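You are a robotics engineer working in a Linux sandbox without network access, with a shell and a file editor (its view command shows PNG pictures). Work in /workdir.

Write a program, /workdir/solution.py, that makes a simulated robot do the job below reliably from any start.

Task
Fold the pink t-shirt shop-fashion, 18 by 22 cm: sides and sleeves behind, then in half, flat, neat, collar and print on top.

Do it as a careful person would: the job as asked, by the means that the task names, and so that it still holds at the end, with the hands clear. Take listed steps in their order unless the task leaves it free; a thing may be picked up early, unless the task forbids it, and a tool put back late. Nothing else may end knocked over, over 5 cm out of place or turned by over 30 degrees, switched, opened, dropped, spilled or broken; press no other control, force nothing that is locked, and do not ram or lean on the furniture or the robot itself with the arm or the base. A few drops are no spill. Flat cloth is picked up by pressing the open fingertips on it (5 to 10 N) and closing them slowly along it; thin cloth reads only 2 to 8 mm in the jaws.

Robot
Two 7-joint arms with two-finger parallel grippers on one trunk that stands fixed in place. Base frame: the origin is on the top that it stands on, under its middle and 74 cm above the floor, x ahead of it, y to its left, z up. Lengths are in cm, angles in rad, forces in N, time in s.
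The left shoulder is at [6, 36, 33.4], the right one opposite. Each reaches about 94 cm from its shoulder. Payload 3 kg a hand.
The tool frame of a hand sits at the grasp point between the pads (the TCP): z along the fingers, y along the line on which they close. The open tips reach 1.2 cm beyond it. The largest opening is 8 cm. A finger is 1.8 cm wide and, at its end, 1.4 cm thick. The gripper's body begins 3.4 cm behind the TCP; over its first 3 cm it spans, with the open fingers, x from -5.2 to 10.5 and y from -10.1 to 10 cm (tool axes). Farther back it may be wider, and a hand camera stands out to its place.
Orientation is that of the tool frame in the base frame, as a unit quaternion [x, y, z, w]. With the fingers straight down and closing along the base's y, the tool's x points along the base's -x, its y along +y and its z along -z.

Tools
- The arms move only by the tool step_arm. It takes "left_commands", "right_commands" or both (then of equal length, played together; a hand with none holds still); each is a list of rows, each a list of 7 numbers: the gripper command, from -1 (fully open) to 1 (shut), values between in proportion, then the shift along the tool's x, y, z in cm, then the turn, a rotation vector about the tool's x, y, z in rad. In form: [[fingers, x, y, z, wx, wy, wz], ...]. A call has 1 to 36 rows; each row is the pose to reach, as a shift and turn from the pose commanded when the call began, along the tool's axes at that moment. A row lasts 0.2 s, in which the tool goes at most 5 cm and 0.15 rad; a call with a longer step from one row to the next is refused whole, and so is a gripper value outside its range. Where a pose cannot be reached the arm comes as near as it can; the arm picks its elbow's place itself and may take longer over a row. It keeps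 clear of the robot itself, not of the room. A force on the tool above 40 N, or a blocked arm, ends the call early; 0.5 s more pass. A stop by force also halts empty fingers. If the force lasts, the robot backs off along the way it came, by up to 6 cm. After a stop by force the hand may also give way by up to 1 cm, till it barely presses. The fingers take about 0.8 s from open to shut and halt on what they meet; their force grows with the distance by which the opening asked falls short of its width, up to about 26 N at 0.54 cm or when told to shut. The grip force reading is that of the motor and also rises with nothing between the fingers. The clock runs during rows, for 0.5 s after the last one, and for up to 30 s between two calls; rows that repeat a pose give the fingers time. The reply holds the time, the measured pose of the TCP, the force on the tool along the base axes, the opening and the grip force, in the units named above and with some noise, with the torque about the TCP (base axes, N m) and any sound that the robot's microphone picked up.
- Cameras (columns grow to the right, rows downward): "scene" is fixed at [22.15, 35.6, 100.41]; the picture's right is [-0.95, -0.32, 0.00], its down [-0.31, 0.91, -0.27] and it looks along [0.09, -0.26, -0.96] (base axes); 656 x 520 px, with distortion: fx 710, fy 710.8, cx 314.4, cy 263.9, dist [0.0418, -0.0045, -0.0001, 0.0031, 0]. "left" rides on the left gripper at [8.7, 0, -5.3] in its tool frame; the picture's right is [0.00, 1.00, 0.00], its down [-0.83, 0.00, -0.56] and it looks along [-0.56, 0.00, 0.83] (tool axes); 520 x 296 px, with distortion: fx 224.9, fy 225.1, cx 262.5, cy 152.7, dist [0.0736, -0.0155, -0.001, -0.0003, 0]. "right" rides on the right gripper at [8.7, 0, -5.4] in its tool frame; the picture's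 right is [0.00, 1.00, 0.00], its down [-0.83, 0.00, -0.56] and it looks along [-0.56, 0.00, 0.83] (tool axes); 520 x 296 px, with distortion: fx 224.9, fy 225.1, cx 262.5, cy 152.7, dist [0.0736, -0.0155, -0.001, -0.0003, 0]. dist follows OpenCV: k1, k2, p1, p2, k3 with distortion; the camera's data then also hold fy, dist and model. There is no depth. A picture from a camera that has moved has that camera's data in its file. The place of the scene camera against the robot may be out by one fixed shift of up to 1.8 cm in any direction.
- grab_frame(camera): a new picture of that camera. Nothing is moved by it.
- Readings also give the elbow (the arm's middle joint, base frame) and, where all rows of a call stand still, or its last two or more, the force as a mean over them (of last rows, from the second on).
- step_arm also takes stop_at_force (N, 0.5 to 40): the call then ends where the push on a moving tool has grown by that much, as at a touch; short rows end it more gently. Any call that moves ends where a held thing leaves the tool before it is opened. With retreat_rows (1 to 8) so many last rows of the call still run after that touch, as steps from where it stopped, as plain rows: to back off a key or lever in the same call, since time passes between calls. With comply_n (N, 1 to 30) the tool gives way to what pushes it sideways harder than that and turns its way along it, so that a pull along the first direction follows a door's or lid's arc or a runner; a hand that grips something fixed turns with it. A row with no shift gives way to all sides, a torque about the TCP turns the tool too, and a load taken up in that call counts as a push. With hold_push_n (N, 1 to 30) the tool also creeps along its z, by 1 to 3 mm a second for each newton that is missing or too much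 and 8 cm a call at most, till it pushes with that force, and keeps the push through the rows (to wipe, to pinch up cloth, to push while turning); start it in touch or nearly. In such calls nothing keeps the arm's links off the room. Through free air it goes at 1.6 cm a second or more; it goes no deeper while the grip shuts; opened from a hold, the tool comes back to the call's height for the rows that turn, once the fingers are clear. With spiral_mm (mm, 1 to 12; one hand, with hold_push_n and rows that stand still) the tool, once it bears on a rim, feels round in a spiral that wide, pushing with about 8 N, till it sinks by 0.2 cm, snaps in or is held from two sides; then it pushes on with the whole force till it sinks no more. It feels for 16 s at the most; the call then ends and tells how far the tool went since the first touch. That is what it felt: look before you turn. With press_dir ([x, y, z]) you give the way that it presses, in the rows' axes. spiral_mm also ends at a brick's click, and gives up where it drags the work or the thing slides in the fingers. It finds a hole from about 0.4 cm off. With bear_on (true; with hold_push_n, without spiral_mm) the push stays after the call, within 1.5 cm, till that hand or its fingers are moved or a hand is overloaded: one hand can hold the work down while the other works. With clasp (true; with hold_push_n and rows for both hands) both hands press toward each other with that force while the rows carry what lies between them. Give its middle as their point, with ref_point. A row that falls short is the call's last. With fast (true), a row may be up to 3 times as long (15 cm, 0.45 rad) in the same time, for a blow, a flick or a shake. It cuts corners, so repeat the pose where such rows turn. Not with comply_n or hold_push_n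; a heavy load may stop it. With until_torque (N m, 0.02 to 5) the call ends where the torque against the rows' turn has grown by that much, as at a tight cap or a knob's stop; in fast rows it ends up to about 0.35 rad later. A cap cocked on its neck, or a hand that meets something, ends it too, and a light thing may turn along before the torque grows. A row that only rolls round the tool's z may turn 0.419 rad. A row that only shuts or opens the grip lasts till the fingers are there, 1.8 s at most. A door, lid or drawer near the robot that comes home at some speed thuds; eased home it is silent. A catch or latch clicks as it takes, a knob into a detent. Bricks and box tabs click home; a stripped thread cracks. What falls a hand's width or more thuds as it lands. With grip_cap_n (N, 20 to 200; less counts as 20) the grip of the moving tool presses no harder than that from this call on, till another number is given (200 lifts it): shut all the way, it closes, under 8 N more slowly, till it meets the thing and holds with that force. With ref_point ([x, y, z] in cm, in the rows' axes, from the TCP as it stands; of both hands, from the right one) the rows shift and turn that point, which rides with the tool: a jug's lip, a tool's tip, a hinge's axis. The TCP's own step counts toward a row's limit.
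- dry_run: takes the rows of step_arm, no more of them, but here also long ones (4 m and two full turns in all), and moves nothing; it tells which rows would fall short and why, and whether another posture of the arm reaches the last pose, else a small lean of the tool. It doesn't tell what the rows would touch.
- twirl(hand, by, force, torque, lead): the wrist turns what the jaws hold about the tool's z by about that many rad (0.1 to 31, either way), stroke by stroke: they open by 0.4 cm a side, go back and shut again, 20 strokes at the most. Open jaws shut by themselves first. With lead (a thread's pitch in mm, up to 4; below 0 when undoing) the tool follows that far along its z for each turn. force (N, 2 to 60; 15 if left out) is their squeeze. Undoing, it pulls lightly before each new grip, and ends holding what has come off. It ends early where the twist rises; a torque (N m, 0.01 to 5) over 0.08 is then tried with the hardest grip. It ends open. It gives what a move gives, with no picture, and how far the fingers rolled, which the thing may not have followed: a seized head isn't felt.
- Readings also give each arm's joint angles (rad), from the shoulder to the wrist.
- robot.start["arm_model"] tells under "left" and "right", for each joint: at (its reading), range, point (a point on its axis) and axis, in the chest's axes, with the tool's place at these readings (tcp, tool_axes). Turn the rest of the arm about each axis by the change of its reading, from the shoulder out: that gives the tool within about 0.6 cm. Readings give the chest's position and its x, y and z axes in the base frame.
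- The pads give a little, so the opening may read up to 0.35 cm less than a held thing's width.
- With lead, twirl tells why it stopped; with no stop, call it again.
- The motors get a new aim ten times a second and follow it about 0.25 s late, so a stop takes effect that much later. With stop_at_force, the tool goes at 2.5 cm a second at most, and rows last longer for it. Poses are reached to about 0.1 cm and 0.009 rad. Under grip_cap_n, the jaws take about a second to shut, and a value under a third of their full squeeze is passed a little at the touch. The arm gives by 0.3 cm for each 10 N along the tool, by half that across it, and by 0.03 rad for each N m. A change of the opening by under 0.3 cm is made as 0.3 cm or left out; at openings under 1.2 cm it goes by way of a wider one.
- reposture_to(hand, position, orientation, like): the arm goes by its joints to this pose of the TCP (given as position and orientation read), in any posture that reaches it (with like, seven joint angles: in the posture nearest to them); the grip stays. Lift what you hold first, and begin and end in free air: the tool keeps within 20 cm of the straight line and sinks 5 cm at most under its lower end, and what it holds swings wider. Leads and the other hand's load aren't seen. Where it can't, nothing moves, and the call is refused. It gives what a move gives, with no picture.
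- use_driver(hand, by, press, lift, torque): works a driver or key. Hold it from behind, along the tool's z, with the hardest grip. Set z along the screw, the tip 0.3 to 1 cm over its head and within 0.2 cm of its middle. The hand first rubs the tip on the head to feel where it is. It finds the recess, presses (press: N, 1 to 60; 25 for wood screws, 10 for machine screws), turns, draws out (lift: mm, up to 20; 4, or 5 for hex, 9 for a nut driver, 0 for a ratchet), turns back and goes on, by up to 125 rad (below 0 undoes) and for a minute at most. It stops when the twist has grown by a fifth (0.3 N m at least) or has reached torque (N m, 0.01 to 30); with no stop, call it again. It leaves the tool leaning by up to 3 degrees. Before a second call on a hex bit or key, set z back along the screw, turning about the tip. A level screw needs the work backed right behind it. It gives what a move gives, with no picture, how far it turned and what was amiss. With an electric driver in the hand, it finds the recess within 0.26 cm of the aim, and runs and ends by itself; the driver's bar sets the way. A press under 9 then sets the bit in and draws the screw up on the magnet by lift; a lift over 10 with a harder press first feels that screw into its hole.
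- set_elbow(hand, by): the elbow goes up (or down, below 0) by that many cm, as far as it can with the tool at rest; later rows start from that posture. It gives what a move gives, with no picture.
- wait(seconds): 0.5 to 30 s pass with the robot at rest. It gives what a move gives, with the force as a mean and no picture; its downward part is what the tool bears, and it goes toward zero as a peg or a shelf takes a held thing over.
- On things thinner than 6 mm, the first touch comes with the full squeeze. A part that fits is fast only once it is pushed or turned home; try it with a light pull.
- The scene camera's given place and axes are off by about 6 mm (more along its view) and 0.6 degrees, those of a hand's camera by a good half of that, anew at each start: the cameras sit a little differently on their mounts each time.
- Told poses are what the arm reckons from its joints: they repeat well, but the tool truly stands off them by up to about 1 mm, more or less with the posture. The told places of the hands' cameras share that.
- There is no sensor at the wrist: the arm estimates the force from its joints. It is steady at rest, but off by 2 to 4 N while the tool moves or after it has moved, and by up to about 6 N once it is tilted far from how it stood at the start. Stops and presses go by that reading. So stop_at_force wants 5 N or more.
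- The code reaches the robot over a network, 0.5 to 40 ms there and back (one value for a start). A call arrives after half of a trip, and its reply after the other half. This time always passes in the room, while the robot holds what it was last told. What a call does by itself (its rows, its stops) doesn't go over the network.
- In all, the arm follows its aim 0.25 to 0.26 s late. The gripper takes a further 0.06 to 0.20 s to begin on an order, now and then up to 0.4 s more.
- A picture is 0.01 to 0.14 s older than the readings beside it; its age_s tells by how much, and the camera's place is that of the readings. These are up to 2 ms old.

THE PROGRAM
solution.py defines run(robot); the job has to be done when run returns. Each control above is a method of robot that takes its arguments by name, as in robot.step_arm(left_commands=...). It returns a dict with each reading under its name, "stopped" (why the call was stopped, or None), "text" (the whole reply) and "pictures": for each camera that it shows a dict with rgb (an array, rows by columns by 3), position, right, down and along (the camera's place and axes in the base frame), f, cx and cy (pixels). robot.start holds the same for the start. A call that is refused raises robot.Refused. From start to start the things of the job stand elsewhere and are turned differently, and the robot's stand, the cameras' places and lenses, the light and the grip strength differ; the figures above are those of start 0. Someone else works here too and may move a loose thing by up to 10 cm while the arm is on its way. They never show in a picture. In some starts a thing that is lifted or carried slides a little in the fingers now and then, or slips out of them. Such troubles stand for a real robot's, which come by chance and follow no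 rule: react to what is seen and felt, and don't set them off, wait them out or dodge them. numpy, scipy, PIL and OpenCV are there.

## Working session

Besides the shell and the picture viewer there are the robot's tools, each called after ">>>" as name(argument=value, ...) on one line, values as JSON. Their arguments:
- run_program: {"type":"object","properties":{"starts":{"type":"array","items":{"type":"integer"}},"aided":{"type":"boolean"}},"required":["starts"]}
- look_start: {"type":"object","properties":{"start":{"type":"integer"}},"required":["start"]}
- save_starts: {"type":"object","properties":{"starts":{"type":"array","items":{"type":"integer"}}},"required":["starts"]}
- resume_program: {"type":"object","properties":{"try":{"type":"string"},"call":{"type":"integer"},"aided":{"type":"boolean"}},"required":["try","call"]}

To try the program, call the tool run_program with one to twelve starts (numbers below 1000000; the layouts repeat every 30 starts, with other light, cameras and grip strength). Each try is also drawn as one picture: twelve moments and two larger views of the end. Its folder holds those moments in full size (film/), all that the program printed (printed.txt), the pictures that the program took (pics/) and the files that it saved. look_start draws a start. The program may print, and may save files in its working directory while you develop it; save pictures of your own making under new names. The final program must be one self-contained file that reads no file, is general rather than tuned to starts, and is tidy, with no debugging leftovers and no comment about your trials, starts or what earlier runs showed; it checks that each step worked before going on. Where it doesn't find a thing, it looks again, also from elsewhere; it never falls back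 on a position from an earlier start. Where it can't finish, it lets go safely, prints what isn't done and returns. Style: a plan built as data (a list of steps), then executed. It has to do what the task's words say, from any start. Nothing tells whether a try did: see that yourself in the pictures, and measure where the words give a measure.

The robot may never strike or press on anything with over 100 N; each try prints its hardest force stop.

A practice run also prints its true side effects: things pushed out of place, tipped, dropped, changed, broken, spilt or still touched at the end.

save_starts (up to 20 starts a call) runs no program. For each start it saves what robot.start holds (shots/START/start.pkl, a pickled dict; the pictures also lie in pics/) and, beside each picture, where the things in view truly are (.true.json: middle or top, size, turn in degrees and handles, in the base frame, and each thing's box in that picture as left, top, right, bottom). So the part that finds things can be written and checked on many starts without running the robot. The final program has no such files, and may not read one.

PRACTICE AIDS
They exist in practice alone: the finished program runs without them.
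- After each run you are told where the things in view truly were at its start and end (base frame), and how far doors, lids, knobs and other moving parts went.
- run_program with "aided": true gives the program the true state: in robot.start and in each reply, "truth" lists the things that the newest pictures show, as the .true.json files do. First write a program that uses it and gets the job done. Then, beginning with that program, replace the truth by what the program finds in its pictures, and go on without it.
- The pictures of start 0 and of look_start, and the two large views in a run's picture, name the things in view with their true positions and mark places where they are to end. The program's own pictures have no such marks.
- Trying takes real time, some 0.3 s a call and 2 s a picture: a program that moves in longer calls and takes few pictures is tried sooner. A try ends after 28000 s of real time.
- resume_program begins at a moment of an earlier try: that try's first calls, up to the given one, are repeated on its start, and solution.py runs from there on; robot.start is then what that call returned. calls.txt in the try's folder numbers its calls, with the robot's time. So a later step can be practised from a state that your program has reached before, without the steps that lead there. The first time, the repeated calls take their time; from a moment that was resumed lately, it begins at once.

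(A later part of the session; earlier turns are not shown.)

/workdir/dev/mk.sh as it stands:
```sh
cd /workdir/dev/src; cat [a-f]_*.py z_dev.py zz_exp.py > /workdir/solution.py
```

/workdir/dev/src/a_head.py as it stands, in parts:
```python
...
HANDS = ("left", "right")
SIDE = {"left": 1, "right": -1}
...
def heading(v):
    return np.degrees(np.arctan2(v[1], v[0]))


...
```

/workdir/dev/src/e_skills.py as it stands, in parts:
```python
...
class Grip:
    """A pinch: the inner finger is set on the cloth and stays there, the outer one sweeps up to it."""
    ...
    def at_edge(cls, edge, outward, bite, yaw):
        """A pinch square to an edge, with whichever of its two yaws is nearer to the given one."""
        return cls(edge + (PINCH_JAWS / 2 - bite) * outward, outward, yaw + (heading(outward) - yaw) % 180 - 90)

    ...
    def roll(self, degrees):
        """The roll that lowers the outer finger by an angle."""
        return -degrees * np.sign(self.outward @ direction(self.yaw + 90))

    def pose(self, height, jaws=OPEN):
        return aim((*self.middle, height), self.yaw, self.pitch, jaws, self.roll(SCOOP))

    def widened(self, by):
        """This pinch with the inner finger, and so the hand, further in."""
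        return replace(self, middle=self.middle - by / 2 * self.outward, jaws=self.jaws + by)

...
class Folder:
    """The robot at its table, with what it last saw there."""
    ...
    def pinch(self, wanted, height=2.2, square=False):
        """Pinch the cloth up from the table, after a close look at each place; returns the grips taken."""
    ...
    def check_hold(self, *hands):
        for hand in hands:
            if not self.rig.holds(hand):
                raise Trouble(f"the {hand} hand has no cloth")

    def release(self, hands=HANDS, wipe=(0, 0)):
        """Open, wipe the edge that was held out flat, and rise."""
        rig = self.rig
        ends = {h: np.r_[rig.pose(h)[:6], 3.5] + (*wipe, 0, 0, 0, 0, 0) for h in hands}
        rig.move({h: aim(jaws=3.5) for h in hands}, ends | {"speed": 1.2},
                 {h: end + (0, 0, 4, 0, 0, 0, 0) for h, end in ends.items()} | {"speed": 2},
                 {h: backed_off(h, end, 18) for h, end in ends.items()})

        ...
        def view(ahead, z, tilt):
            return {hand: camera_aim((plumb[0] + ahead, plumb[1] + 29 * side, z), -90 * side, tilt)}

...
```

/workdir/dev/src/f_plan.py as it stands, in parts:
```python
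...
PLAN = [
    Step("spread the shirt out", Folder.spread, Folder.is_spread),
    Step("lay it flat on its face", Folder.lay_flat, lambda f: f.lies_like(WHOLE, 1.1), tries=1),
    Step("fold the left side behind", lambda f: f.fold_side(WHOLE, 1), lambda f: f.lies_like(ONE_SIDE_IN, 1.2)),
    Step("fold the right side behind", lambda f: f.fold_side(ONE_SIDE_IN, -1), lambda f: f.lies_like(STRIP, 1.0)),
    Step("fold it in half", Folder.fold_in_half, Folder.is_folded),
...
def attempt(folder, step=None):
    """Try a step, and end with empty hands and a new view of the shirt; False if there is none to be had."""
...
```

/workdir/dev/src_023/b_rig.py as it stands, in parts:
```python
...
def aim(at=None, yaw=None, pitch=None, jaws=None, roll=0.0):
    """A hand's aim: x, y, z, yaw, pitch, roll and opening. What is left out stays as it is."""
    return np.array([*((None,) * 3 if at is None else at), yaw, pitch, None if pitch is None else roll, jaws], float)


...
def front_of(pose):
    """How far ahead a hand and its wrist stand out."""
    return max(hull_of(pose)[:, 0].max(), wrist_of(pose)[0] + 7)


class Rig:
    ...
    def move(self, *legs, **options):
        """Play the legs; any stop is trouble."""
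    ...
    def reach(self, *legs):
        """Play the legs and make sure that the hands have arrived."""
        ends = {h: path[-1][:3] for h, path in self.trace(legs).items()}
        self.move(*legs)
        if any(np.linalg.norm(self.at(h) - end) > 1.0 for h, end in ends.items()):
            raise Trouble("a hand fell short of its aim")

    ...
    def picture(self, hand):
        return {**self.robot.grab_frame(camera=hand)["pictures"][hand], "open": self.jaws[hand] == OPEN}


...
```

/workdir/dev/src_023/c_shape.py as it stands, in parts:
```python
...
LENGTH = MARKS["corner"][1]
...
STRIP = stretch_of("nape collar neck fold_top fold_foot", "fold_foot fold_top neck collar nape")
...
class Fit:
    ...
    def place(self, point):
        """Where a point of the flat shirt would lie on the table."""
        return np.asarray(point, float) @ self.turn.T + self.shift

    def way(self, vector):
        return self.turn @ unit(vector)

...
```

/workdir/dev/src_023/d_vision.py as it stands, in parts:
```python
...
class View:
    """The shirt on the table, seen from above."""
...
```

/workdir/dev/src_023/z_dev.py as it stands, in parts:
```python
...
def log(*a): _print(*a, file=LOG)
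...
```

View /workdir/dev/v.png

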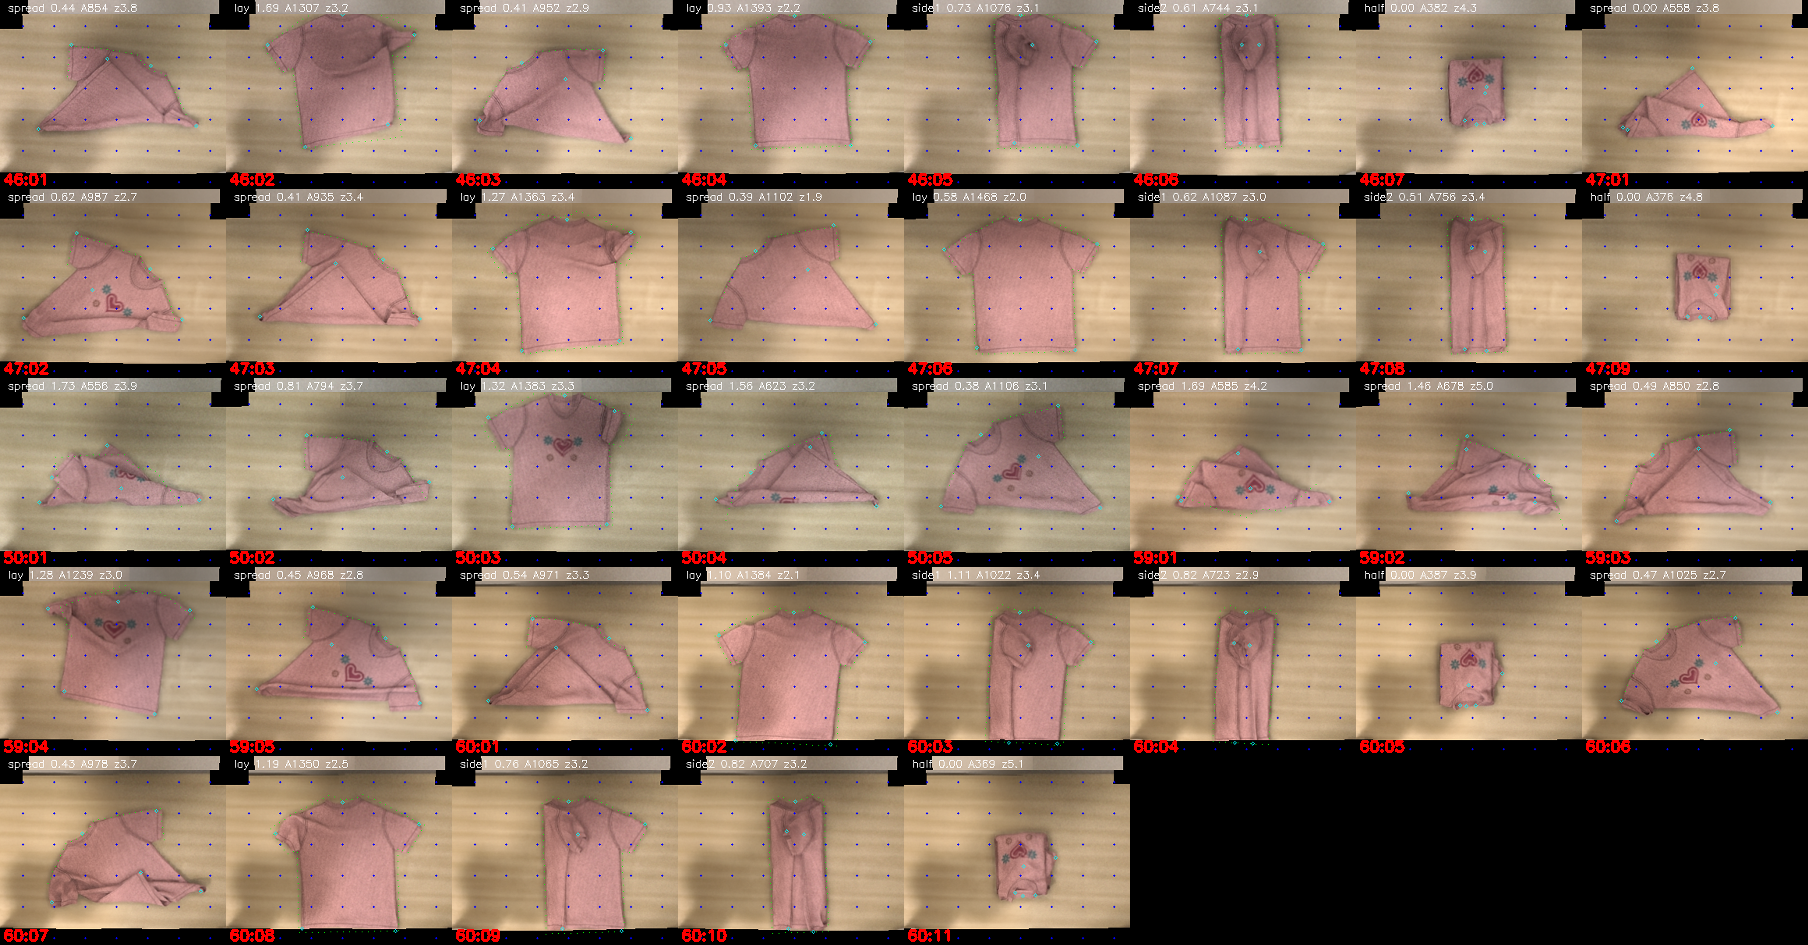

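```bash
cd /workdir/dev; python - <<'E'
import cv2,glob,numpy as np
rows=[]
for s in (43,49,52,54,55,57,58):
    rows.append([cv2.resize(cv2.imread(f'../runs/024_start{s}/side_{k}.png')[::-1,::-1][85:205,170:350],None,fx=2.5,fy=2.5,interpolation=cv2.INTER_CUBIC) for k in (0,1)])
ims=[i for r in rows for i in r]+[0*rows[0][0]]*2
cv2.imwrite('v.png',np.vstack([np.hstack(ims[i:i+4]) for i in range(0,16,4)]))
ims=[]
for d in ('024_start60','022_start30','024_start55'):
    fs=sorted(glob.glob(f'../runs/{d}/hold_*fold_in_half*'))
    ims+=[cv2.imread(f) for f in fs]
cv2.imwrite('v2.png',np.vstack([np.hstack(ims[i:i+4]) for i in range(0,len(ims),4)]))
E
grep -h -B3 -A2 "^TROUBLE" ../runs/024_start60/log.txt | sed -E 's/F\[[^]]*\] //g' | cut -c1-360; grep -h "^\[fold_in_half\]" ../runs/024_start60/log.txt ../runs/024_start55/log.txt| sed -E 's/F\[[^]]*\] //g; s/q\[[^]]*\] E\[[^]]*\]//g' | cut -c1-200
```

```text
[pinch] t=117.4 real=763   | l [44.4, 20.8, 1.5, -2.5, 0.2, -4.7] o0.38 g3.2 q[2.5, -0.6, -2.4, 2.5, -1.2, 0.3, 1.1] E[28.1, 45.3, 55.5] | r [14.1, 16.4, 1.6, -12.7, -19.8, -4.8] o0.38 g3.0 q[1.0, 0.6, 0.3, 2.2, 0.3, 0.5, 1.3] E[16.9, -13.8, 54.7]
[fold_side] t=120.0 real=785   | l [43.3, -0.6, 3.4, -2.5, 0.1, -4.6] o0.38 g2.6 q[2.8, -1.0, -2.1, 2.2, -1.3, 0.7, 1.5] E[35.1, 39.3, 47.9] | r [13.8, 6.4, 2.8, -12.7, -20.0, -4.9] o0.28 g24.4 q[0.9, 0.4, 0.4, 2.5, 0.4, 0.4, 1.1] E[16.2, -18.5, 59.0]
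[release] t=123.8 real=816 stopped in row 9 (left hand): the arm was blocked (arm near the other arm); the commanded   | l [43.2, -2.5, 18.3, -2.6, 0.3, -1.6] o3.46 g0.1 q[2.6, -1.4, -1.5, 2.2, -1.4, 1.5, 1.6] E[36.5, 45.5, 40.0] | r [18.3, 3.4, 16.8, -12.8, -19.7, -0.6] o3.46 g0.0 q[0.7, -0.1, 0.5, 2.6, 0.6, 0.7, 1.0] E[7.5, -29.8, 65.4]
TROUBLE fold the left side behind: stopped in row 9 (left hand): the arm was blocked (arm near the other arm); the commanded pose is now the measured one
[let_go] t=127.9 real=822   | l [48.0, 32.1, 35.9, 0.1, -0.3, -0.2] o8.01 g0.1 q[1.7, -1.4, -1.0, 2.3, -1.1, 1.9, 1.0] E[17.6, 65.4, 41.8] | r [48.0, -32.0, 36.0, -0.0, -0.2, 0.3] o8.01 g0.0 q[0.3, -0.4, -0.2, 2.4, -0.1, 1.1, 0.2] E[1.5, -39.0, 65.6]
[look] t=130.2 real=824   | l [40.8, 14.3, 48.6, 0.1, -22.7, 0.1] o8.01 g0.1 q[2.2, -1.1, -1.0, 1.9, -0.5, 2.0, 1.3] E[26.8, 52.5, 52.4] | r [40.9, -14.4, 48.5, 0.0, -23.1, -0.6] o8.01 g0.0 q[0.4, -0.2, 0.0, 1.9, 0.2, 1.8, 0.5] E[6.8, -35.5, 66.0]
[fold_in_half] t=175.8 real=1084   | l [36.6, 7.6, 14.8, -93.2, -0.3, -0.3] o0.45 g24.3  | r [37.0, -6.0, 14.8, 86.7, 0.3, 0.2] o0.45 g4.5 
[fold_in_half] t=178.0 real=1111   | l [25.9, 8.9, 4.5, -93.3, 0.2, 35.0] o0.45 g23.7  | r [26.4, -4.7, 4.5, 86.9, -0.0, -35.3] o0.45 g4.3 
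[fold_in_half] t=400.4 real=2128   | l [36.8, 6.1, 14.8, -87.9, -0.2, -0.2] o0.42 g23.8  | r [37.6, -7.4, 14.7, 91.9, 0.2, -0.0] o0.35 g24.1 
[fold_in_half] t=402.9 real=2155   | l [25.5, 6.2, 4.5, -87.8, 0.1, 34.6] o0.38 g24.3  | r [26.2, -7.4, 4.5, 92.4, -0.5, -35.1] o0.35 g23.5 
[fold_in_half] t=150.8 real=991   | l [46.4, 7.6, 14.9, -92.5, -0.2, -0.1] o0.27 g42.8  | r [46.5, -6.0, 14.6, 87.4, -0.1, 0.2] o0.16 g42.4 
[fold_in_half] t=153.2 real=1024   | l [30.5, 8.3, 4.5, -92.7, -0.0, 35.1] o0.26 g43.6  | r [30.7, -5.2, 4.6, 87.8, -0.2, -35.1] o0.15 g43.3 
```

View /workdir/dev/v.png

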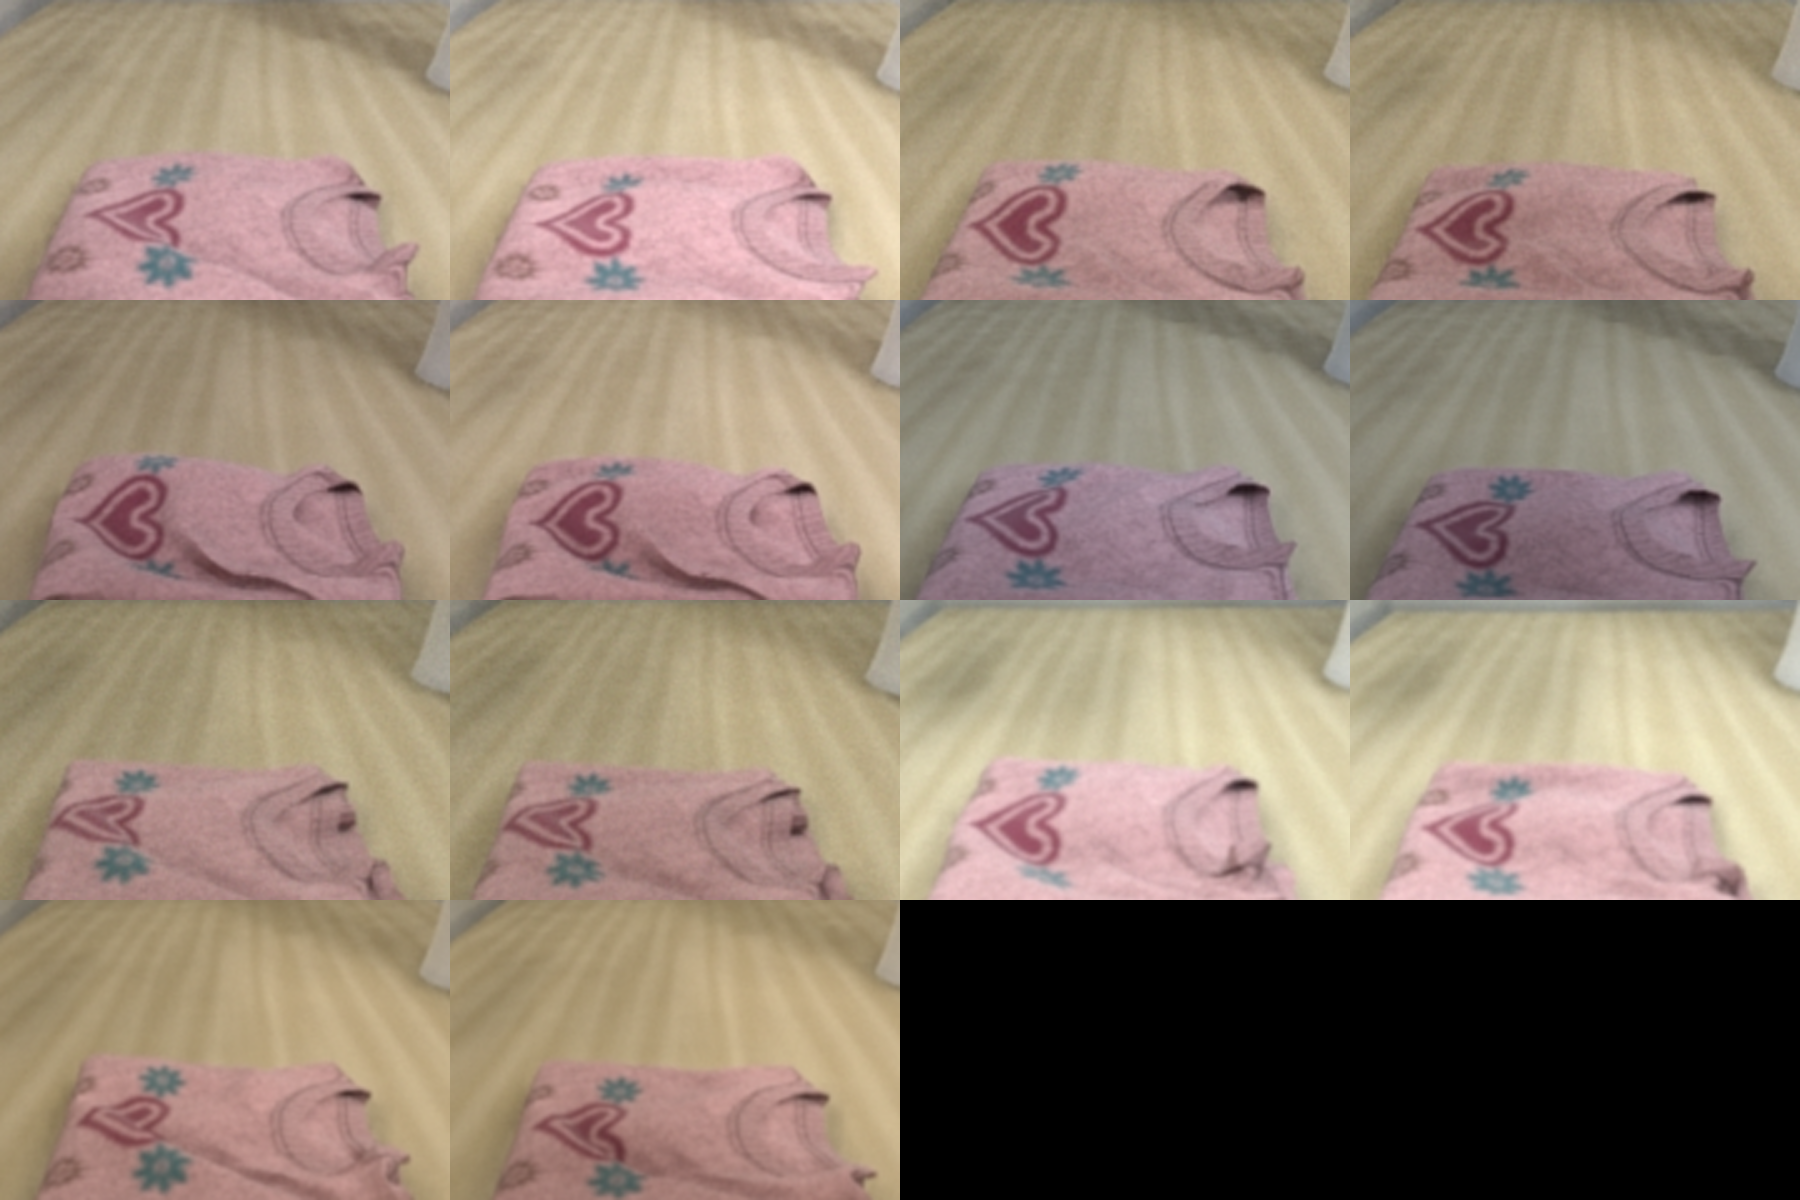

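View /workdir/dev/v2.png

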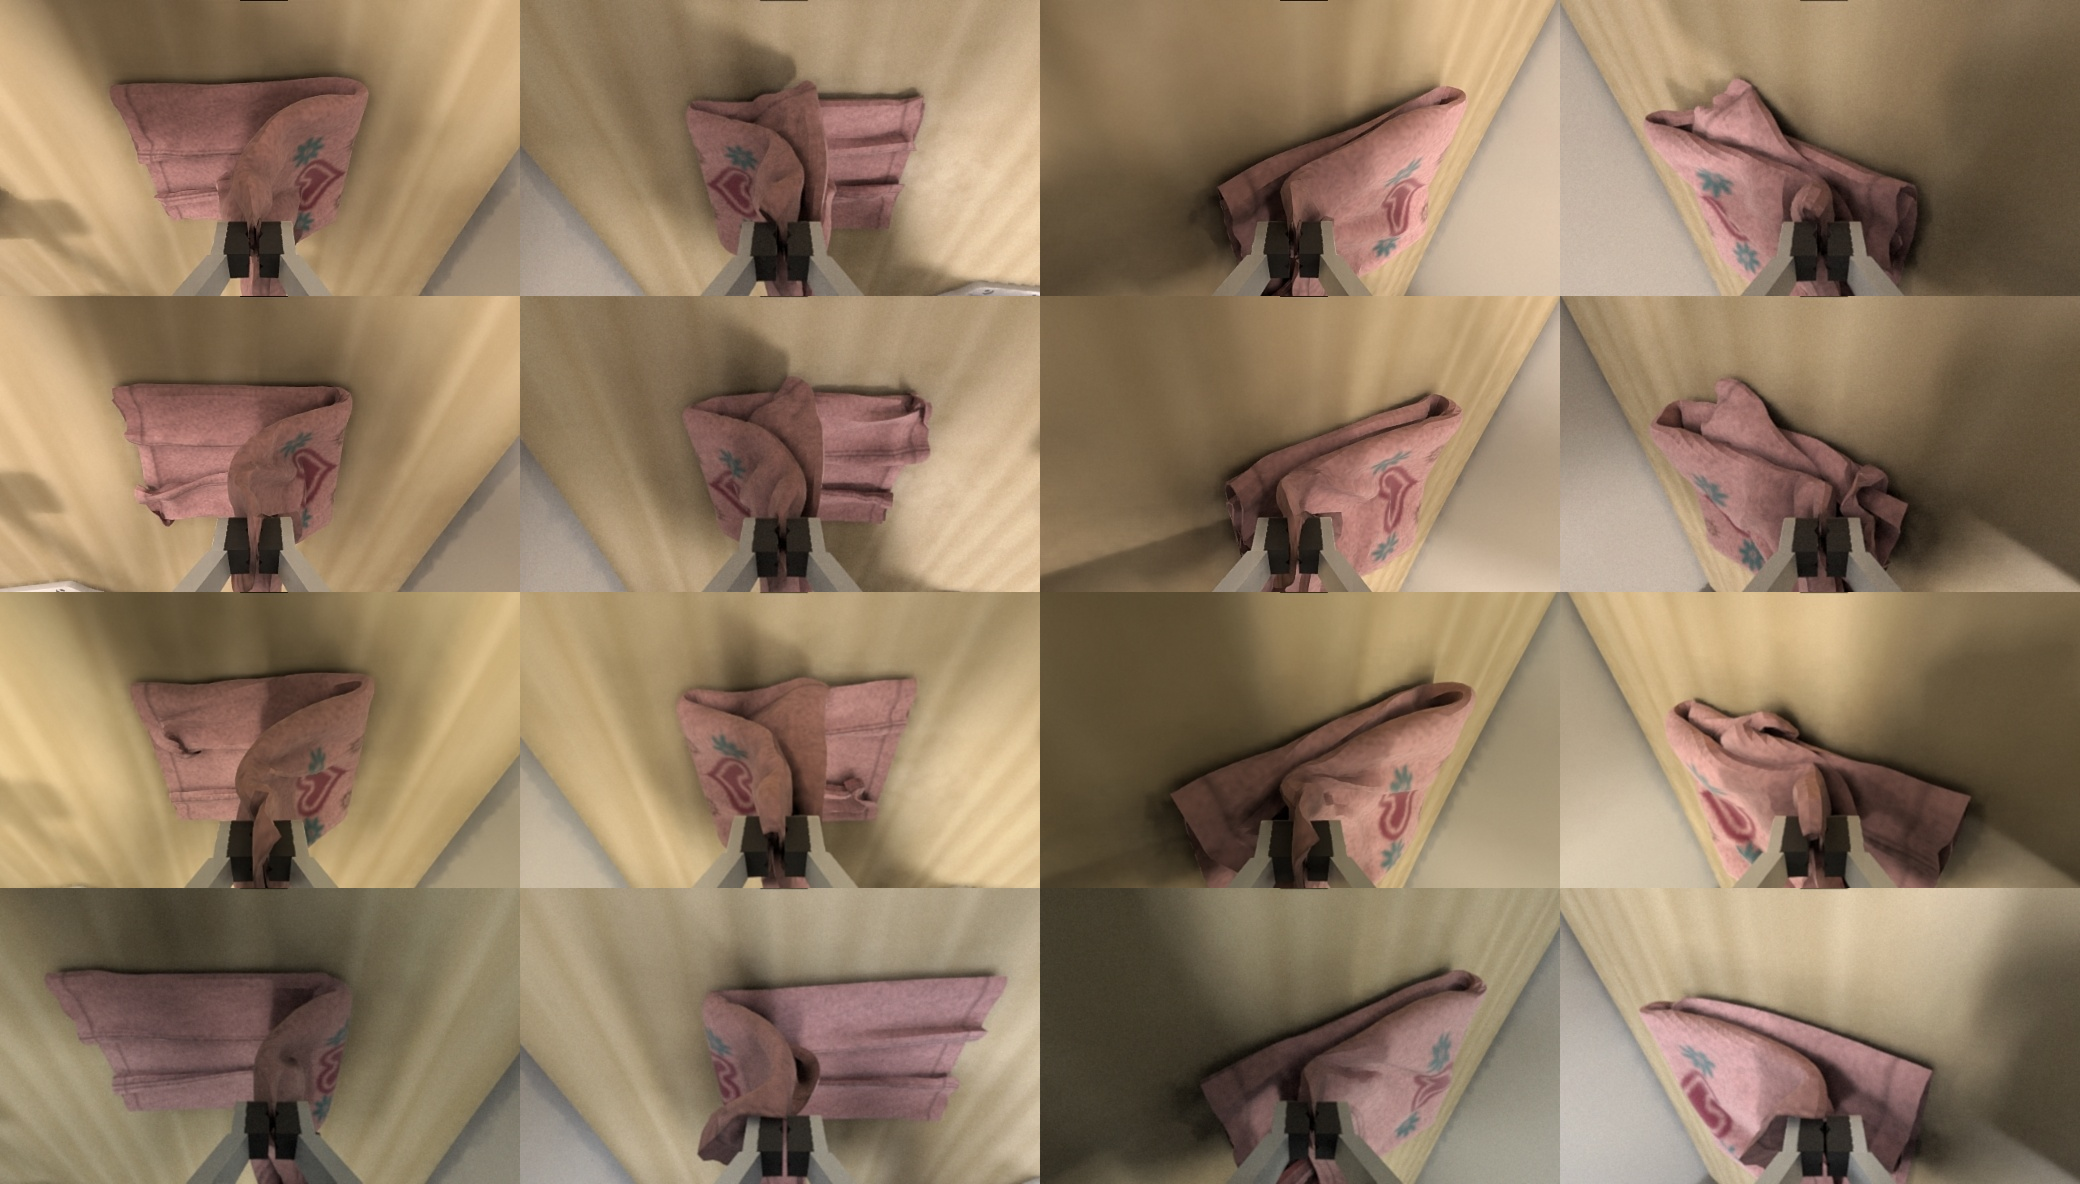

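```bash
cd /workdir/dev; for s in 60 52 49; do grep -n "^LOOK side2" -B1 ../runs/024_start$s/log.txt | head -2 | cut -c1-60; done; awk '$2>150 && $2<162' ../runs/024_start60/calls.txt; echo;  awk '$2>126 && $2<140' ../runs/024_start52/calls.txt
```

```text
71-[look] t=159.7 real=977   | l [40.9, 14.4, 48.7, 0.3, -23
72:LOOK side2 area 723 box [18.3, 42.5] print 0.0 wall 64.25
66-[look] t=136.6 real=884   | l [41.0, 14.5, 48.7, -0.1, -2
67:LOOK side2 area 738 box [18.3, 44.2] print 0.0 wall 74.5 
67-[look] t=145.8 real=1021   | l [40.9, 14.4, 48.7, -0.2, -
68:LOOK side2 area 748 box [18.7, 44.0] print 0.0 wall 74.0 
90 151.3 s step_arm
91 152.7 s step_arm
92 155.9 s reposture_to
93 158.5 s reposture_to
94 159.7 s step_arm
95 159.7 s grab_frame
96 159.8 s grab_frame
97 160.5 s dry_run

80 127.4 s step_arm
81 127.5 s grab_frame
82 127.5 s grab_frame
83 130.0 s step_arm
84 130.1 s grab_frame
85 130.1 s grab_frame
86 133.0 s step_arm
87 135.9 s step_arm
88 136.6 s step_arm
89 136.7 s grab_frame
90 136.7 s grab_frame
91 137.2 s dry_run
```

```bash
cd /workdir/dev; cp -r src src_024; cat > src/zz_exp.py <<'E'


P = dict(var='A', lift=19, pull_to=19, low=11, bite=3.4, lane=7)
def fold_in_half(self):
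    rig, fit, bite = self.rig, self.view.fit(STRIP), P['bite']
    middle, down, left = fit.place((0, LENGTH / 2)), fit.way((0, 1)), fit.way((1, 0))
    lanes = {h: middle + P['lane'] * SIDE[h] * left for h in HANDS}
    tops = {h: lane - self.view.reach(lane, -down, 0.8) * down for h, lane in lanes.items()}
    wanted = {h: Grip.at_edge(tops[h], -down, bite, heading(-down) - 90 * SIDE[h]) for h in HANDS}
    wider = np.clip(2 * (max(front_of(g.pose(0)) for g in wanted.values()) + 0.6 - rig.wall), 0, 4)
    grips, bite = self.pinch({h: g.widened(wider) for h, g in wanted.items()}, square=True), bite + wider
    start = np.mean([g.point for g in grips.values()], axis=0); log('WIDER', wider, start, fit.place((0, LENGTH)))

    def both(centre, z, lean=0):
        return {h: aim((*g.point - start + centre, z), None, 0, roll=g.roll(-lean))
                for h, g in grips.items()} | {"speed": 3}

    hem_x = fit.place((0, LENGTH))[0]
    if P['var'] == 'A':
        pull = np.clip(P['pull_to'] - hem_x, 0, 7); top = start - pull * down; lift = P['lift'] + 3.4 - bite
        over = top + 13 * down
        rig.move(both(start, 6, 3 * pull), both(top, lift, 6 * pull), both(top + 6 * down, lift - 1, 2 * pull), both(over, lift - 4))
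    else:
        pull = np.clip(24 - hem_x, 0, 8); top = start - pull * down
        over = top + 21 * down
        rig.move(both(start, 6, 3 * pull), both(top, P['low'] + 2, 6 * pull), both(top + 8 * down, P['low'] + 1, 2 * pull), both(over, P['low']))
    self.check_hold(*HANDS)
    close = View({h: rig.picture(h) for h in HANDS}, self.tables, 1.2)
    hem = over + close.reach(over, down, 6) * down
    hem = hem + (close.reach(hem - 4 * down, left, 2) - close.reach(hem - 4 * down, -left, 2)) / 2 * left
    end = hem - (bite - 1.2) * down
    lean = np.clip(4 * (end[0] - 17), 0, 35); log('HEM', hem, end, lean)
    rig.move(both(end - 3 * down, 9, lean / 2), both(end, 4.5, lean))
    self.check_hold(*HANDS)
    self.release(wipe=(bite - 0.4) * down)
PLAN[4].act = fold_in_half
def before(robot): pass
def after(robot, F): pass
def _run(robot):
    F = Folder(robot); attempt(F); attempt(F, PLAN[4])
E
sh mk.sh; cat > hf.py <<'E'
import sys,glob,cv2,numpy as np,os
rows=[]
for r in sys.argv[1:]:
    d=glob.glob(f'../runs/{r}*')[0]
    os.system(f"grep -h '^WIDER\|^HEM\|^PACKET\|^TROUBLE\|^CRASH\|^LOOK half\|^TOPZ' {d}/log.txt | cut -c1-260")
    ims=[cv2.resize(cv2.imread(f)[40:,60:460],None,fx=.9,fy=.9) for f in sorted(glob.glob(d+'/hold_*fold_in_half*'))[:4]]
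    e=sorted(glob.glob(d+'/end_*')); e=cv2.resize(cv2.imread(e[-1])[50:230,140:380],(308,230)) if e else np.zeros((230,308,3),np.uint8)
    while len(ims)<4: ims.append(np.zeros((230,360,3),np.uint8))
    rows.append(np.hstack(ims+[e]))
cv2.imwrite('v.png',np.vstack(rows))
E
```

```text
(no output)
```

>>> resume_program(try="024_start60", call=94, aided=true)

```text
start 60: the program ran to its end; ended at 203 s after 30 calls; force stops 0; side effects: none; picture: runs/025_start60/film.png
truly, at the start (base frame, cm): pink t-shirt middle [28.0, 33.8, 2.2], its own corners (two of the hem, then the upper outer ends) [[31.8, 29.7, 0.3], [27.3, 34.0, 0.2], [32.9, 38.8, 0.1], [18.4, 26.1, 0.2]], the middle of its top edge [23.3, 37.1, 0.2], 22% lying open; gear clock leaflet middle [50.4, 76.5, 9.3], turned -90.0 degrees
truly, at the end (base frame, cm): pink t-shirt middle [39.7, 1.9, 1.3], its own corners (two of the hem, then the upper outer ends) [[29.3, -0.5, 0.8], [29.4, 4.5, 1.0], [39.2, -0.4, 0.4], [39.9, -9.5, 0.1]], the middle of its top edge [28.9, 2.5, 1.0], 27% lying open
half
```

>>> resume_program(try="024_start52", call=88, aided=true)

```text
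start 52: the program ran to its end; ended at 174 s after 30 calls; force stops 0; side effects: none; picture: runs/026_start52/film.png
truly, at the start (base frame, cm): pink t-shirt middle [36.0, 33.7, 2.2], its own corners (two of the hem, then the upper outer ends) [[40.1, 30.0, 0.3], [35.3, 33.8, 0.2], [40.3, 39.2, 0.1], [27.2, 25.0, 0.2]], the middle of its top edge [30.9, 36.5, 0.2], 22% lying open; gear clock leaflet middle [60.3, 76.5, 9.3], turned -90.0 degrees
truly, at the end (base frame, cm): pink t-shirt middle [38.8, 0.9, 1.5], its own corners (two of the hem, then the upper outer ends) [[28.2, -2.4, 1.6], [27.8, 3.9, 1.1], [37.8, -0.9, 2.6], [43.8, -4.3, 1.5]], the middle of its top edge [28.1, 0.8, 1.1], 26% lying open
half
```

```bash
cd /workdir/dev; python hf.py 025 026; sed -i "s/var='A'/var='B'/" src/zz_exp.py; sh mk.sh
```

```text
WIDER 0.0 [ 4.98963266e+01 -1.64985639e-04] [12.16138073  1.97540804]
HEM [29.47592628  2.64182578] [31.67210985  2.51229686] 35.0
LOOK half area 389 box [21.2, 21.2] print 28.5 wall 64.25 fits [4.73, 10.77, 8.64, 7.3] ('TRUE', [17.8, 19.6], [[29.3, -0.5, 0.8], [29.4, 4.5, 1.0], [39.2, -0.4, 0.4], [39.9, -9.5, 0.1]], [28.9, 2.5, 1.0], 0.27, 4.0)
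PACKET [21.0, 21.1] 0.848 29.7
WIDER 0.0 [5.90147502e+01 2.02214959e-03] [19.96981816  1.37531679]
HEM [28.17867693  0.92879593] [30.37776121  0.86532666] 35.0
LOOK half area 376 box [18.8, 21.2] print 28.6 wall 74.5 fits [4.55, 10.95, 8.64, 7.28] ('TRUE', [17.9, 19.9], [[28.2, -2.4, 1.6], [27.8, 3.9, 1.1], [37.8, -0.9, 2.6], [43.8, -4.3, 1.5]], [28.1, 0.8, 1.1], 0.26, 4.1)
PACKET [18.2, 20.8] 0.962 29.0/workdir/dev/hf.py:5: SyntaxWarning: invalid escape sequence '\|'
  os.system(f"grep -h '^WIDER\|^HEM\|^PACKET\|^TROUBLE\|^CRASH\|^LOOK half\|^TOPZ' {d}/log.txt | cut -c1-260")
```

View /workdir/dev/v.png

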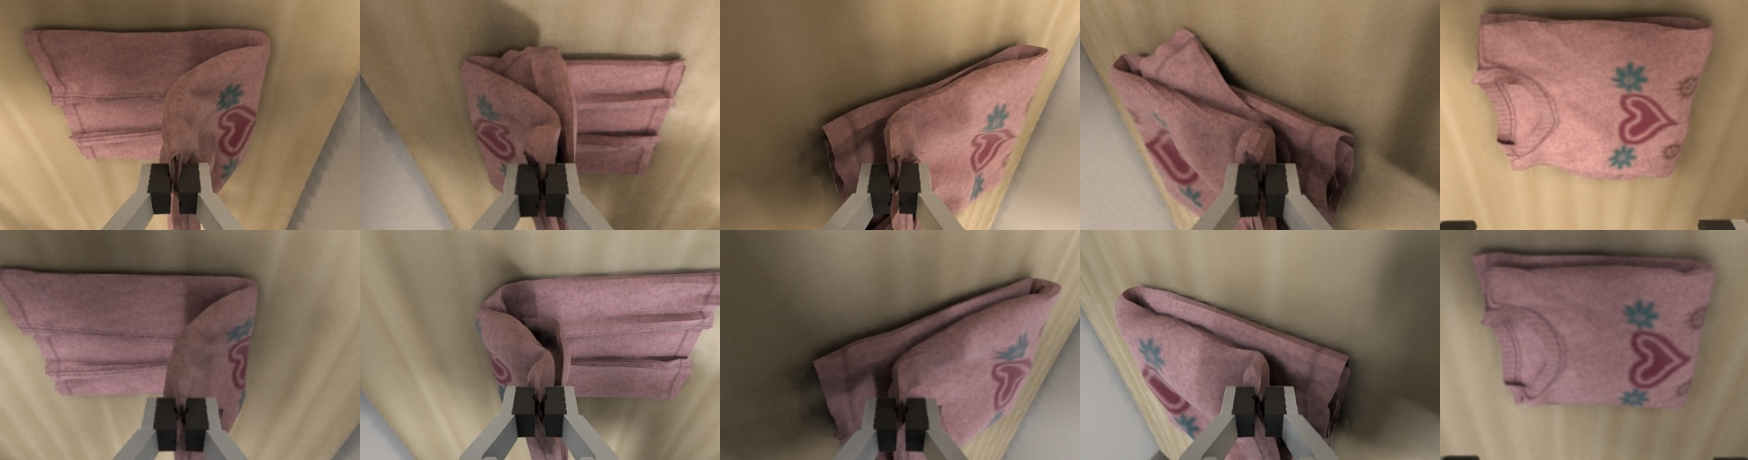

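>>> resume_program(try="024_start60", call=94, aided=true)

```text
start 60: the program ran to its end; ended at 201 s after 30 calls; force stops 0; side effects: none; picture: runs/027_start60/film.png
truly, at the start (base frame, cm): pink t-shirt middle [28.0, 33.8, 2.2], its own corners (two of the hem, then the upper outer ends) [[31.8, 29.7, 0.3], [27.3, 34.0, 0.2], [32.9, 38.8, 0.1], [18.4, 26.1, 0.2]], the middle of its top edge [23.3, 37.1, 0.2], 22% lying open; gear clock leaflet middle [50.4, 76.5, 9.3], turned -90.0 degrees
truly, at the end (base frame, cm): pink t-shirt middle [35.1, 1.4, 1.3], its own corners (two of the hem, then the upper outer ends) [[25.1, -1.8, 1.1], [25.2, 3.4, 1.2], [34.8, -1.5, 1.0], [34.4, 2.7, 0.7]], the middle of its top edge [24.6, 1.5, 1.3], 25% lying open
half
```

>>> resume_program(try="024_start52", call=88, aided=true)

```text
start 52: the program ran to its end; ended at 178 s after 30 calls; force stops 0; side effects: none; picture: runs/028_start52/film.png
truly, at the start (base frame, cm): pink t-shirt middle [36.0, 33.7, 2.2], its own corners (two of the hem, then the upper outer ends) [[40.1, 30.0, 0.3], [35.3, 33.8, 0.2], [40.3, 39.2, 0.1], [27.2, 25.0, 0.2]], the middle of its top edge [30.9, 36.5, 0.2], 22% lying open; gear clock leaflet middle [60.3, 76.5, 9.3], turned -90.0 degrees
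truly, at the end (base frame, cm): pink t-shirt middle [38.7, 1.1, 1.4], its own corners (two of the hem, then the upper outer ends) [[28.5, -1.8, 1.6], [28.2, 4.3, 1.1], [37.2, -2.1, 1.6], [39.6, 4.1, 0.8]], the middle of its top edge [27.8, 0.5, 1.7], 25% lying open
half
```

```bash
cd /workdir/dev; python hf.py 027 028 2>/dev/null
```

```text
WIDER 0.0 [49.89630401  0.29346354] [11.94881849  1.63229518]
HEM [25.08936437  1.57603304] [27.28742583  1.48369777] 35.0
LOOK half area 371 box [18.8, 21.2] print 26.8 wall 64.25 fits [4.71, 11.02, 8.77, 7.39] ('TRUE', [18.2, 19.6], [[25.1, -1.8, 1.1], [25.2, 3.4, 1.2], [34.8, -1.5, 1.0], [34.4, 2.7, 0.7]], [24.6, 1.5, 1.3], 0.25, 4.7)
PACKET [18.5, 20.5] 0.938 28.9
WIDER 0.0 [59.02963696  0.14298449] [20.11796485  1.21202617]
HEM [28.52517209  1.22424427] [30.72468175  1.17779816] 35.0
LOOK half area 376 box [18.3, 22.0] print 24.1 wall 74.5 fits [4.67, 11.0, 8.68, 7.26] ('TRUE', [17.7, 19.7], [[28.5, -1.8, 1.6], [28.2, 4.3, 1.1], [37.2, -2.1, 1.6], [39.6, 4.1, 0.8]], [27.8, 0.5, 1.7], 0.25, 3.8)
PACKET [18.3, 21.3] 0.932 24.7
```

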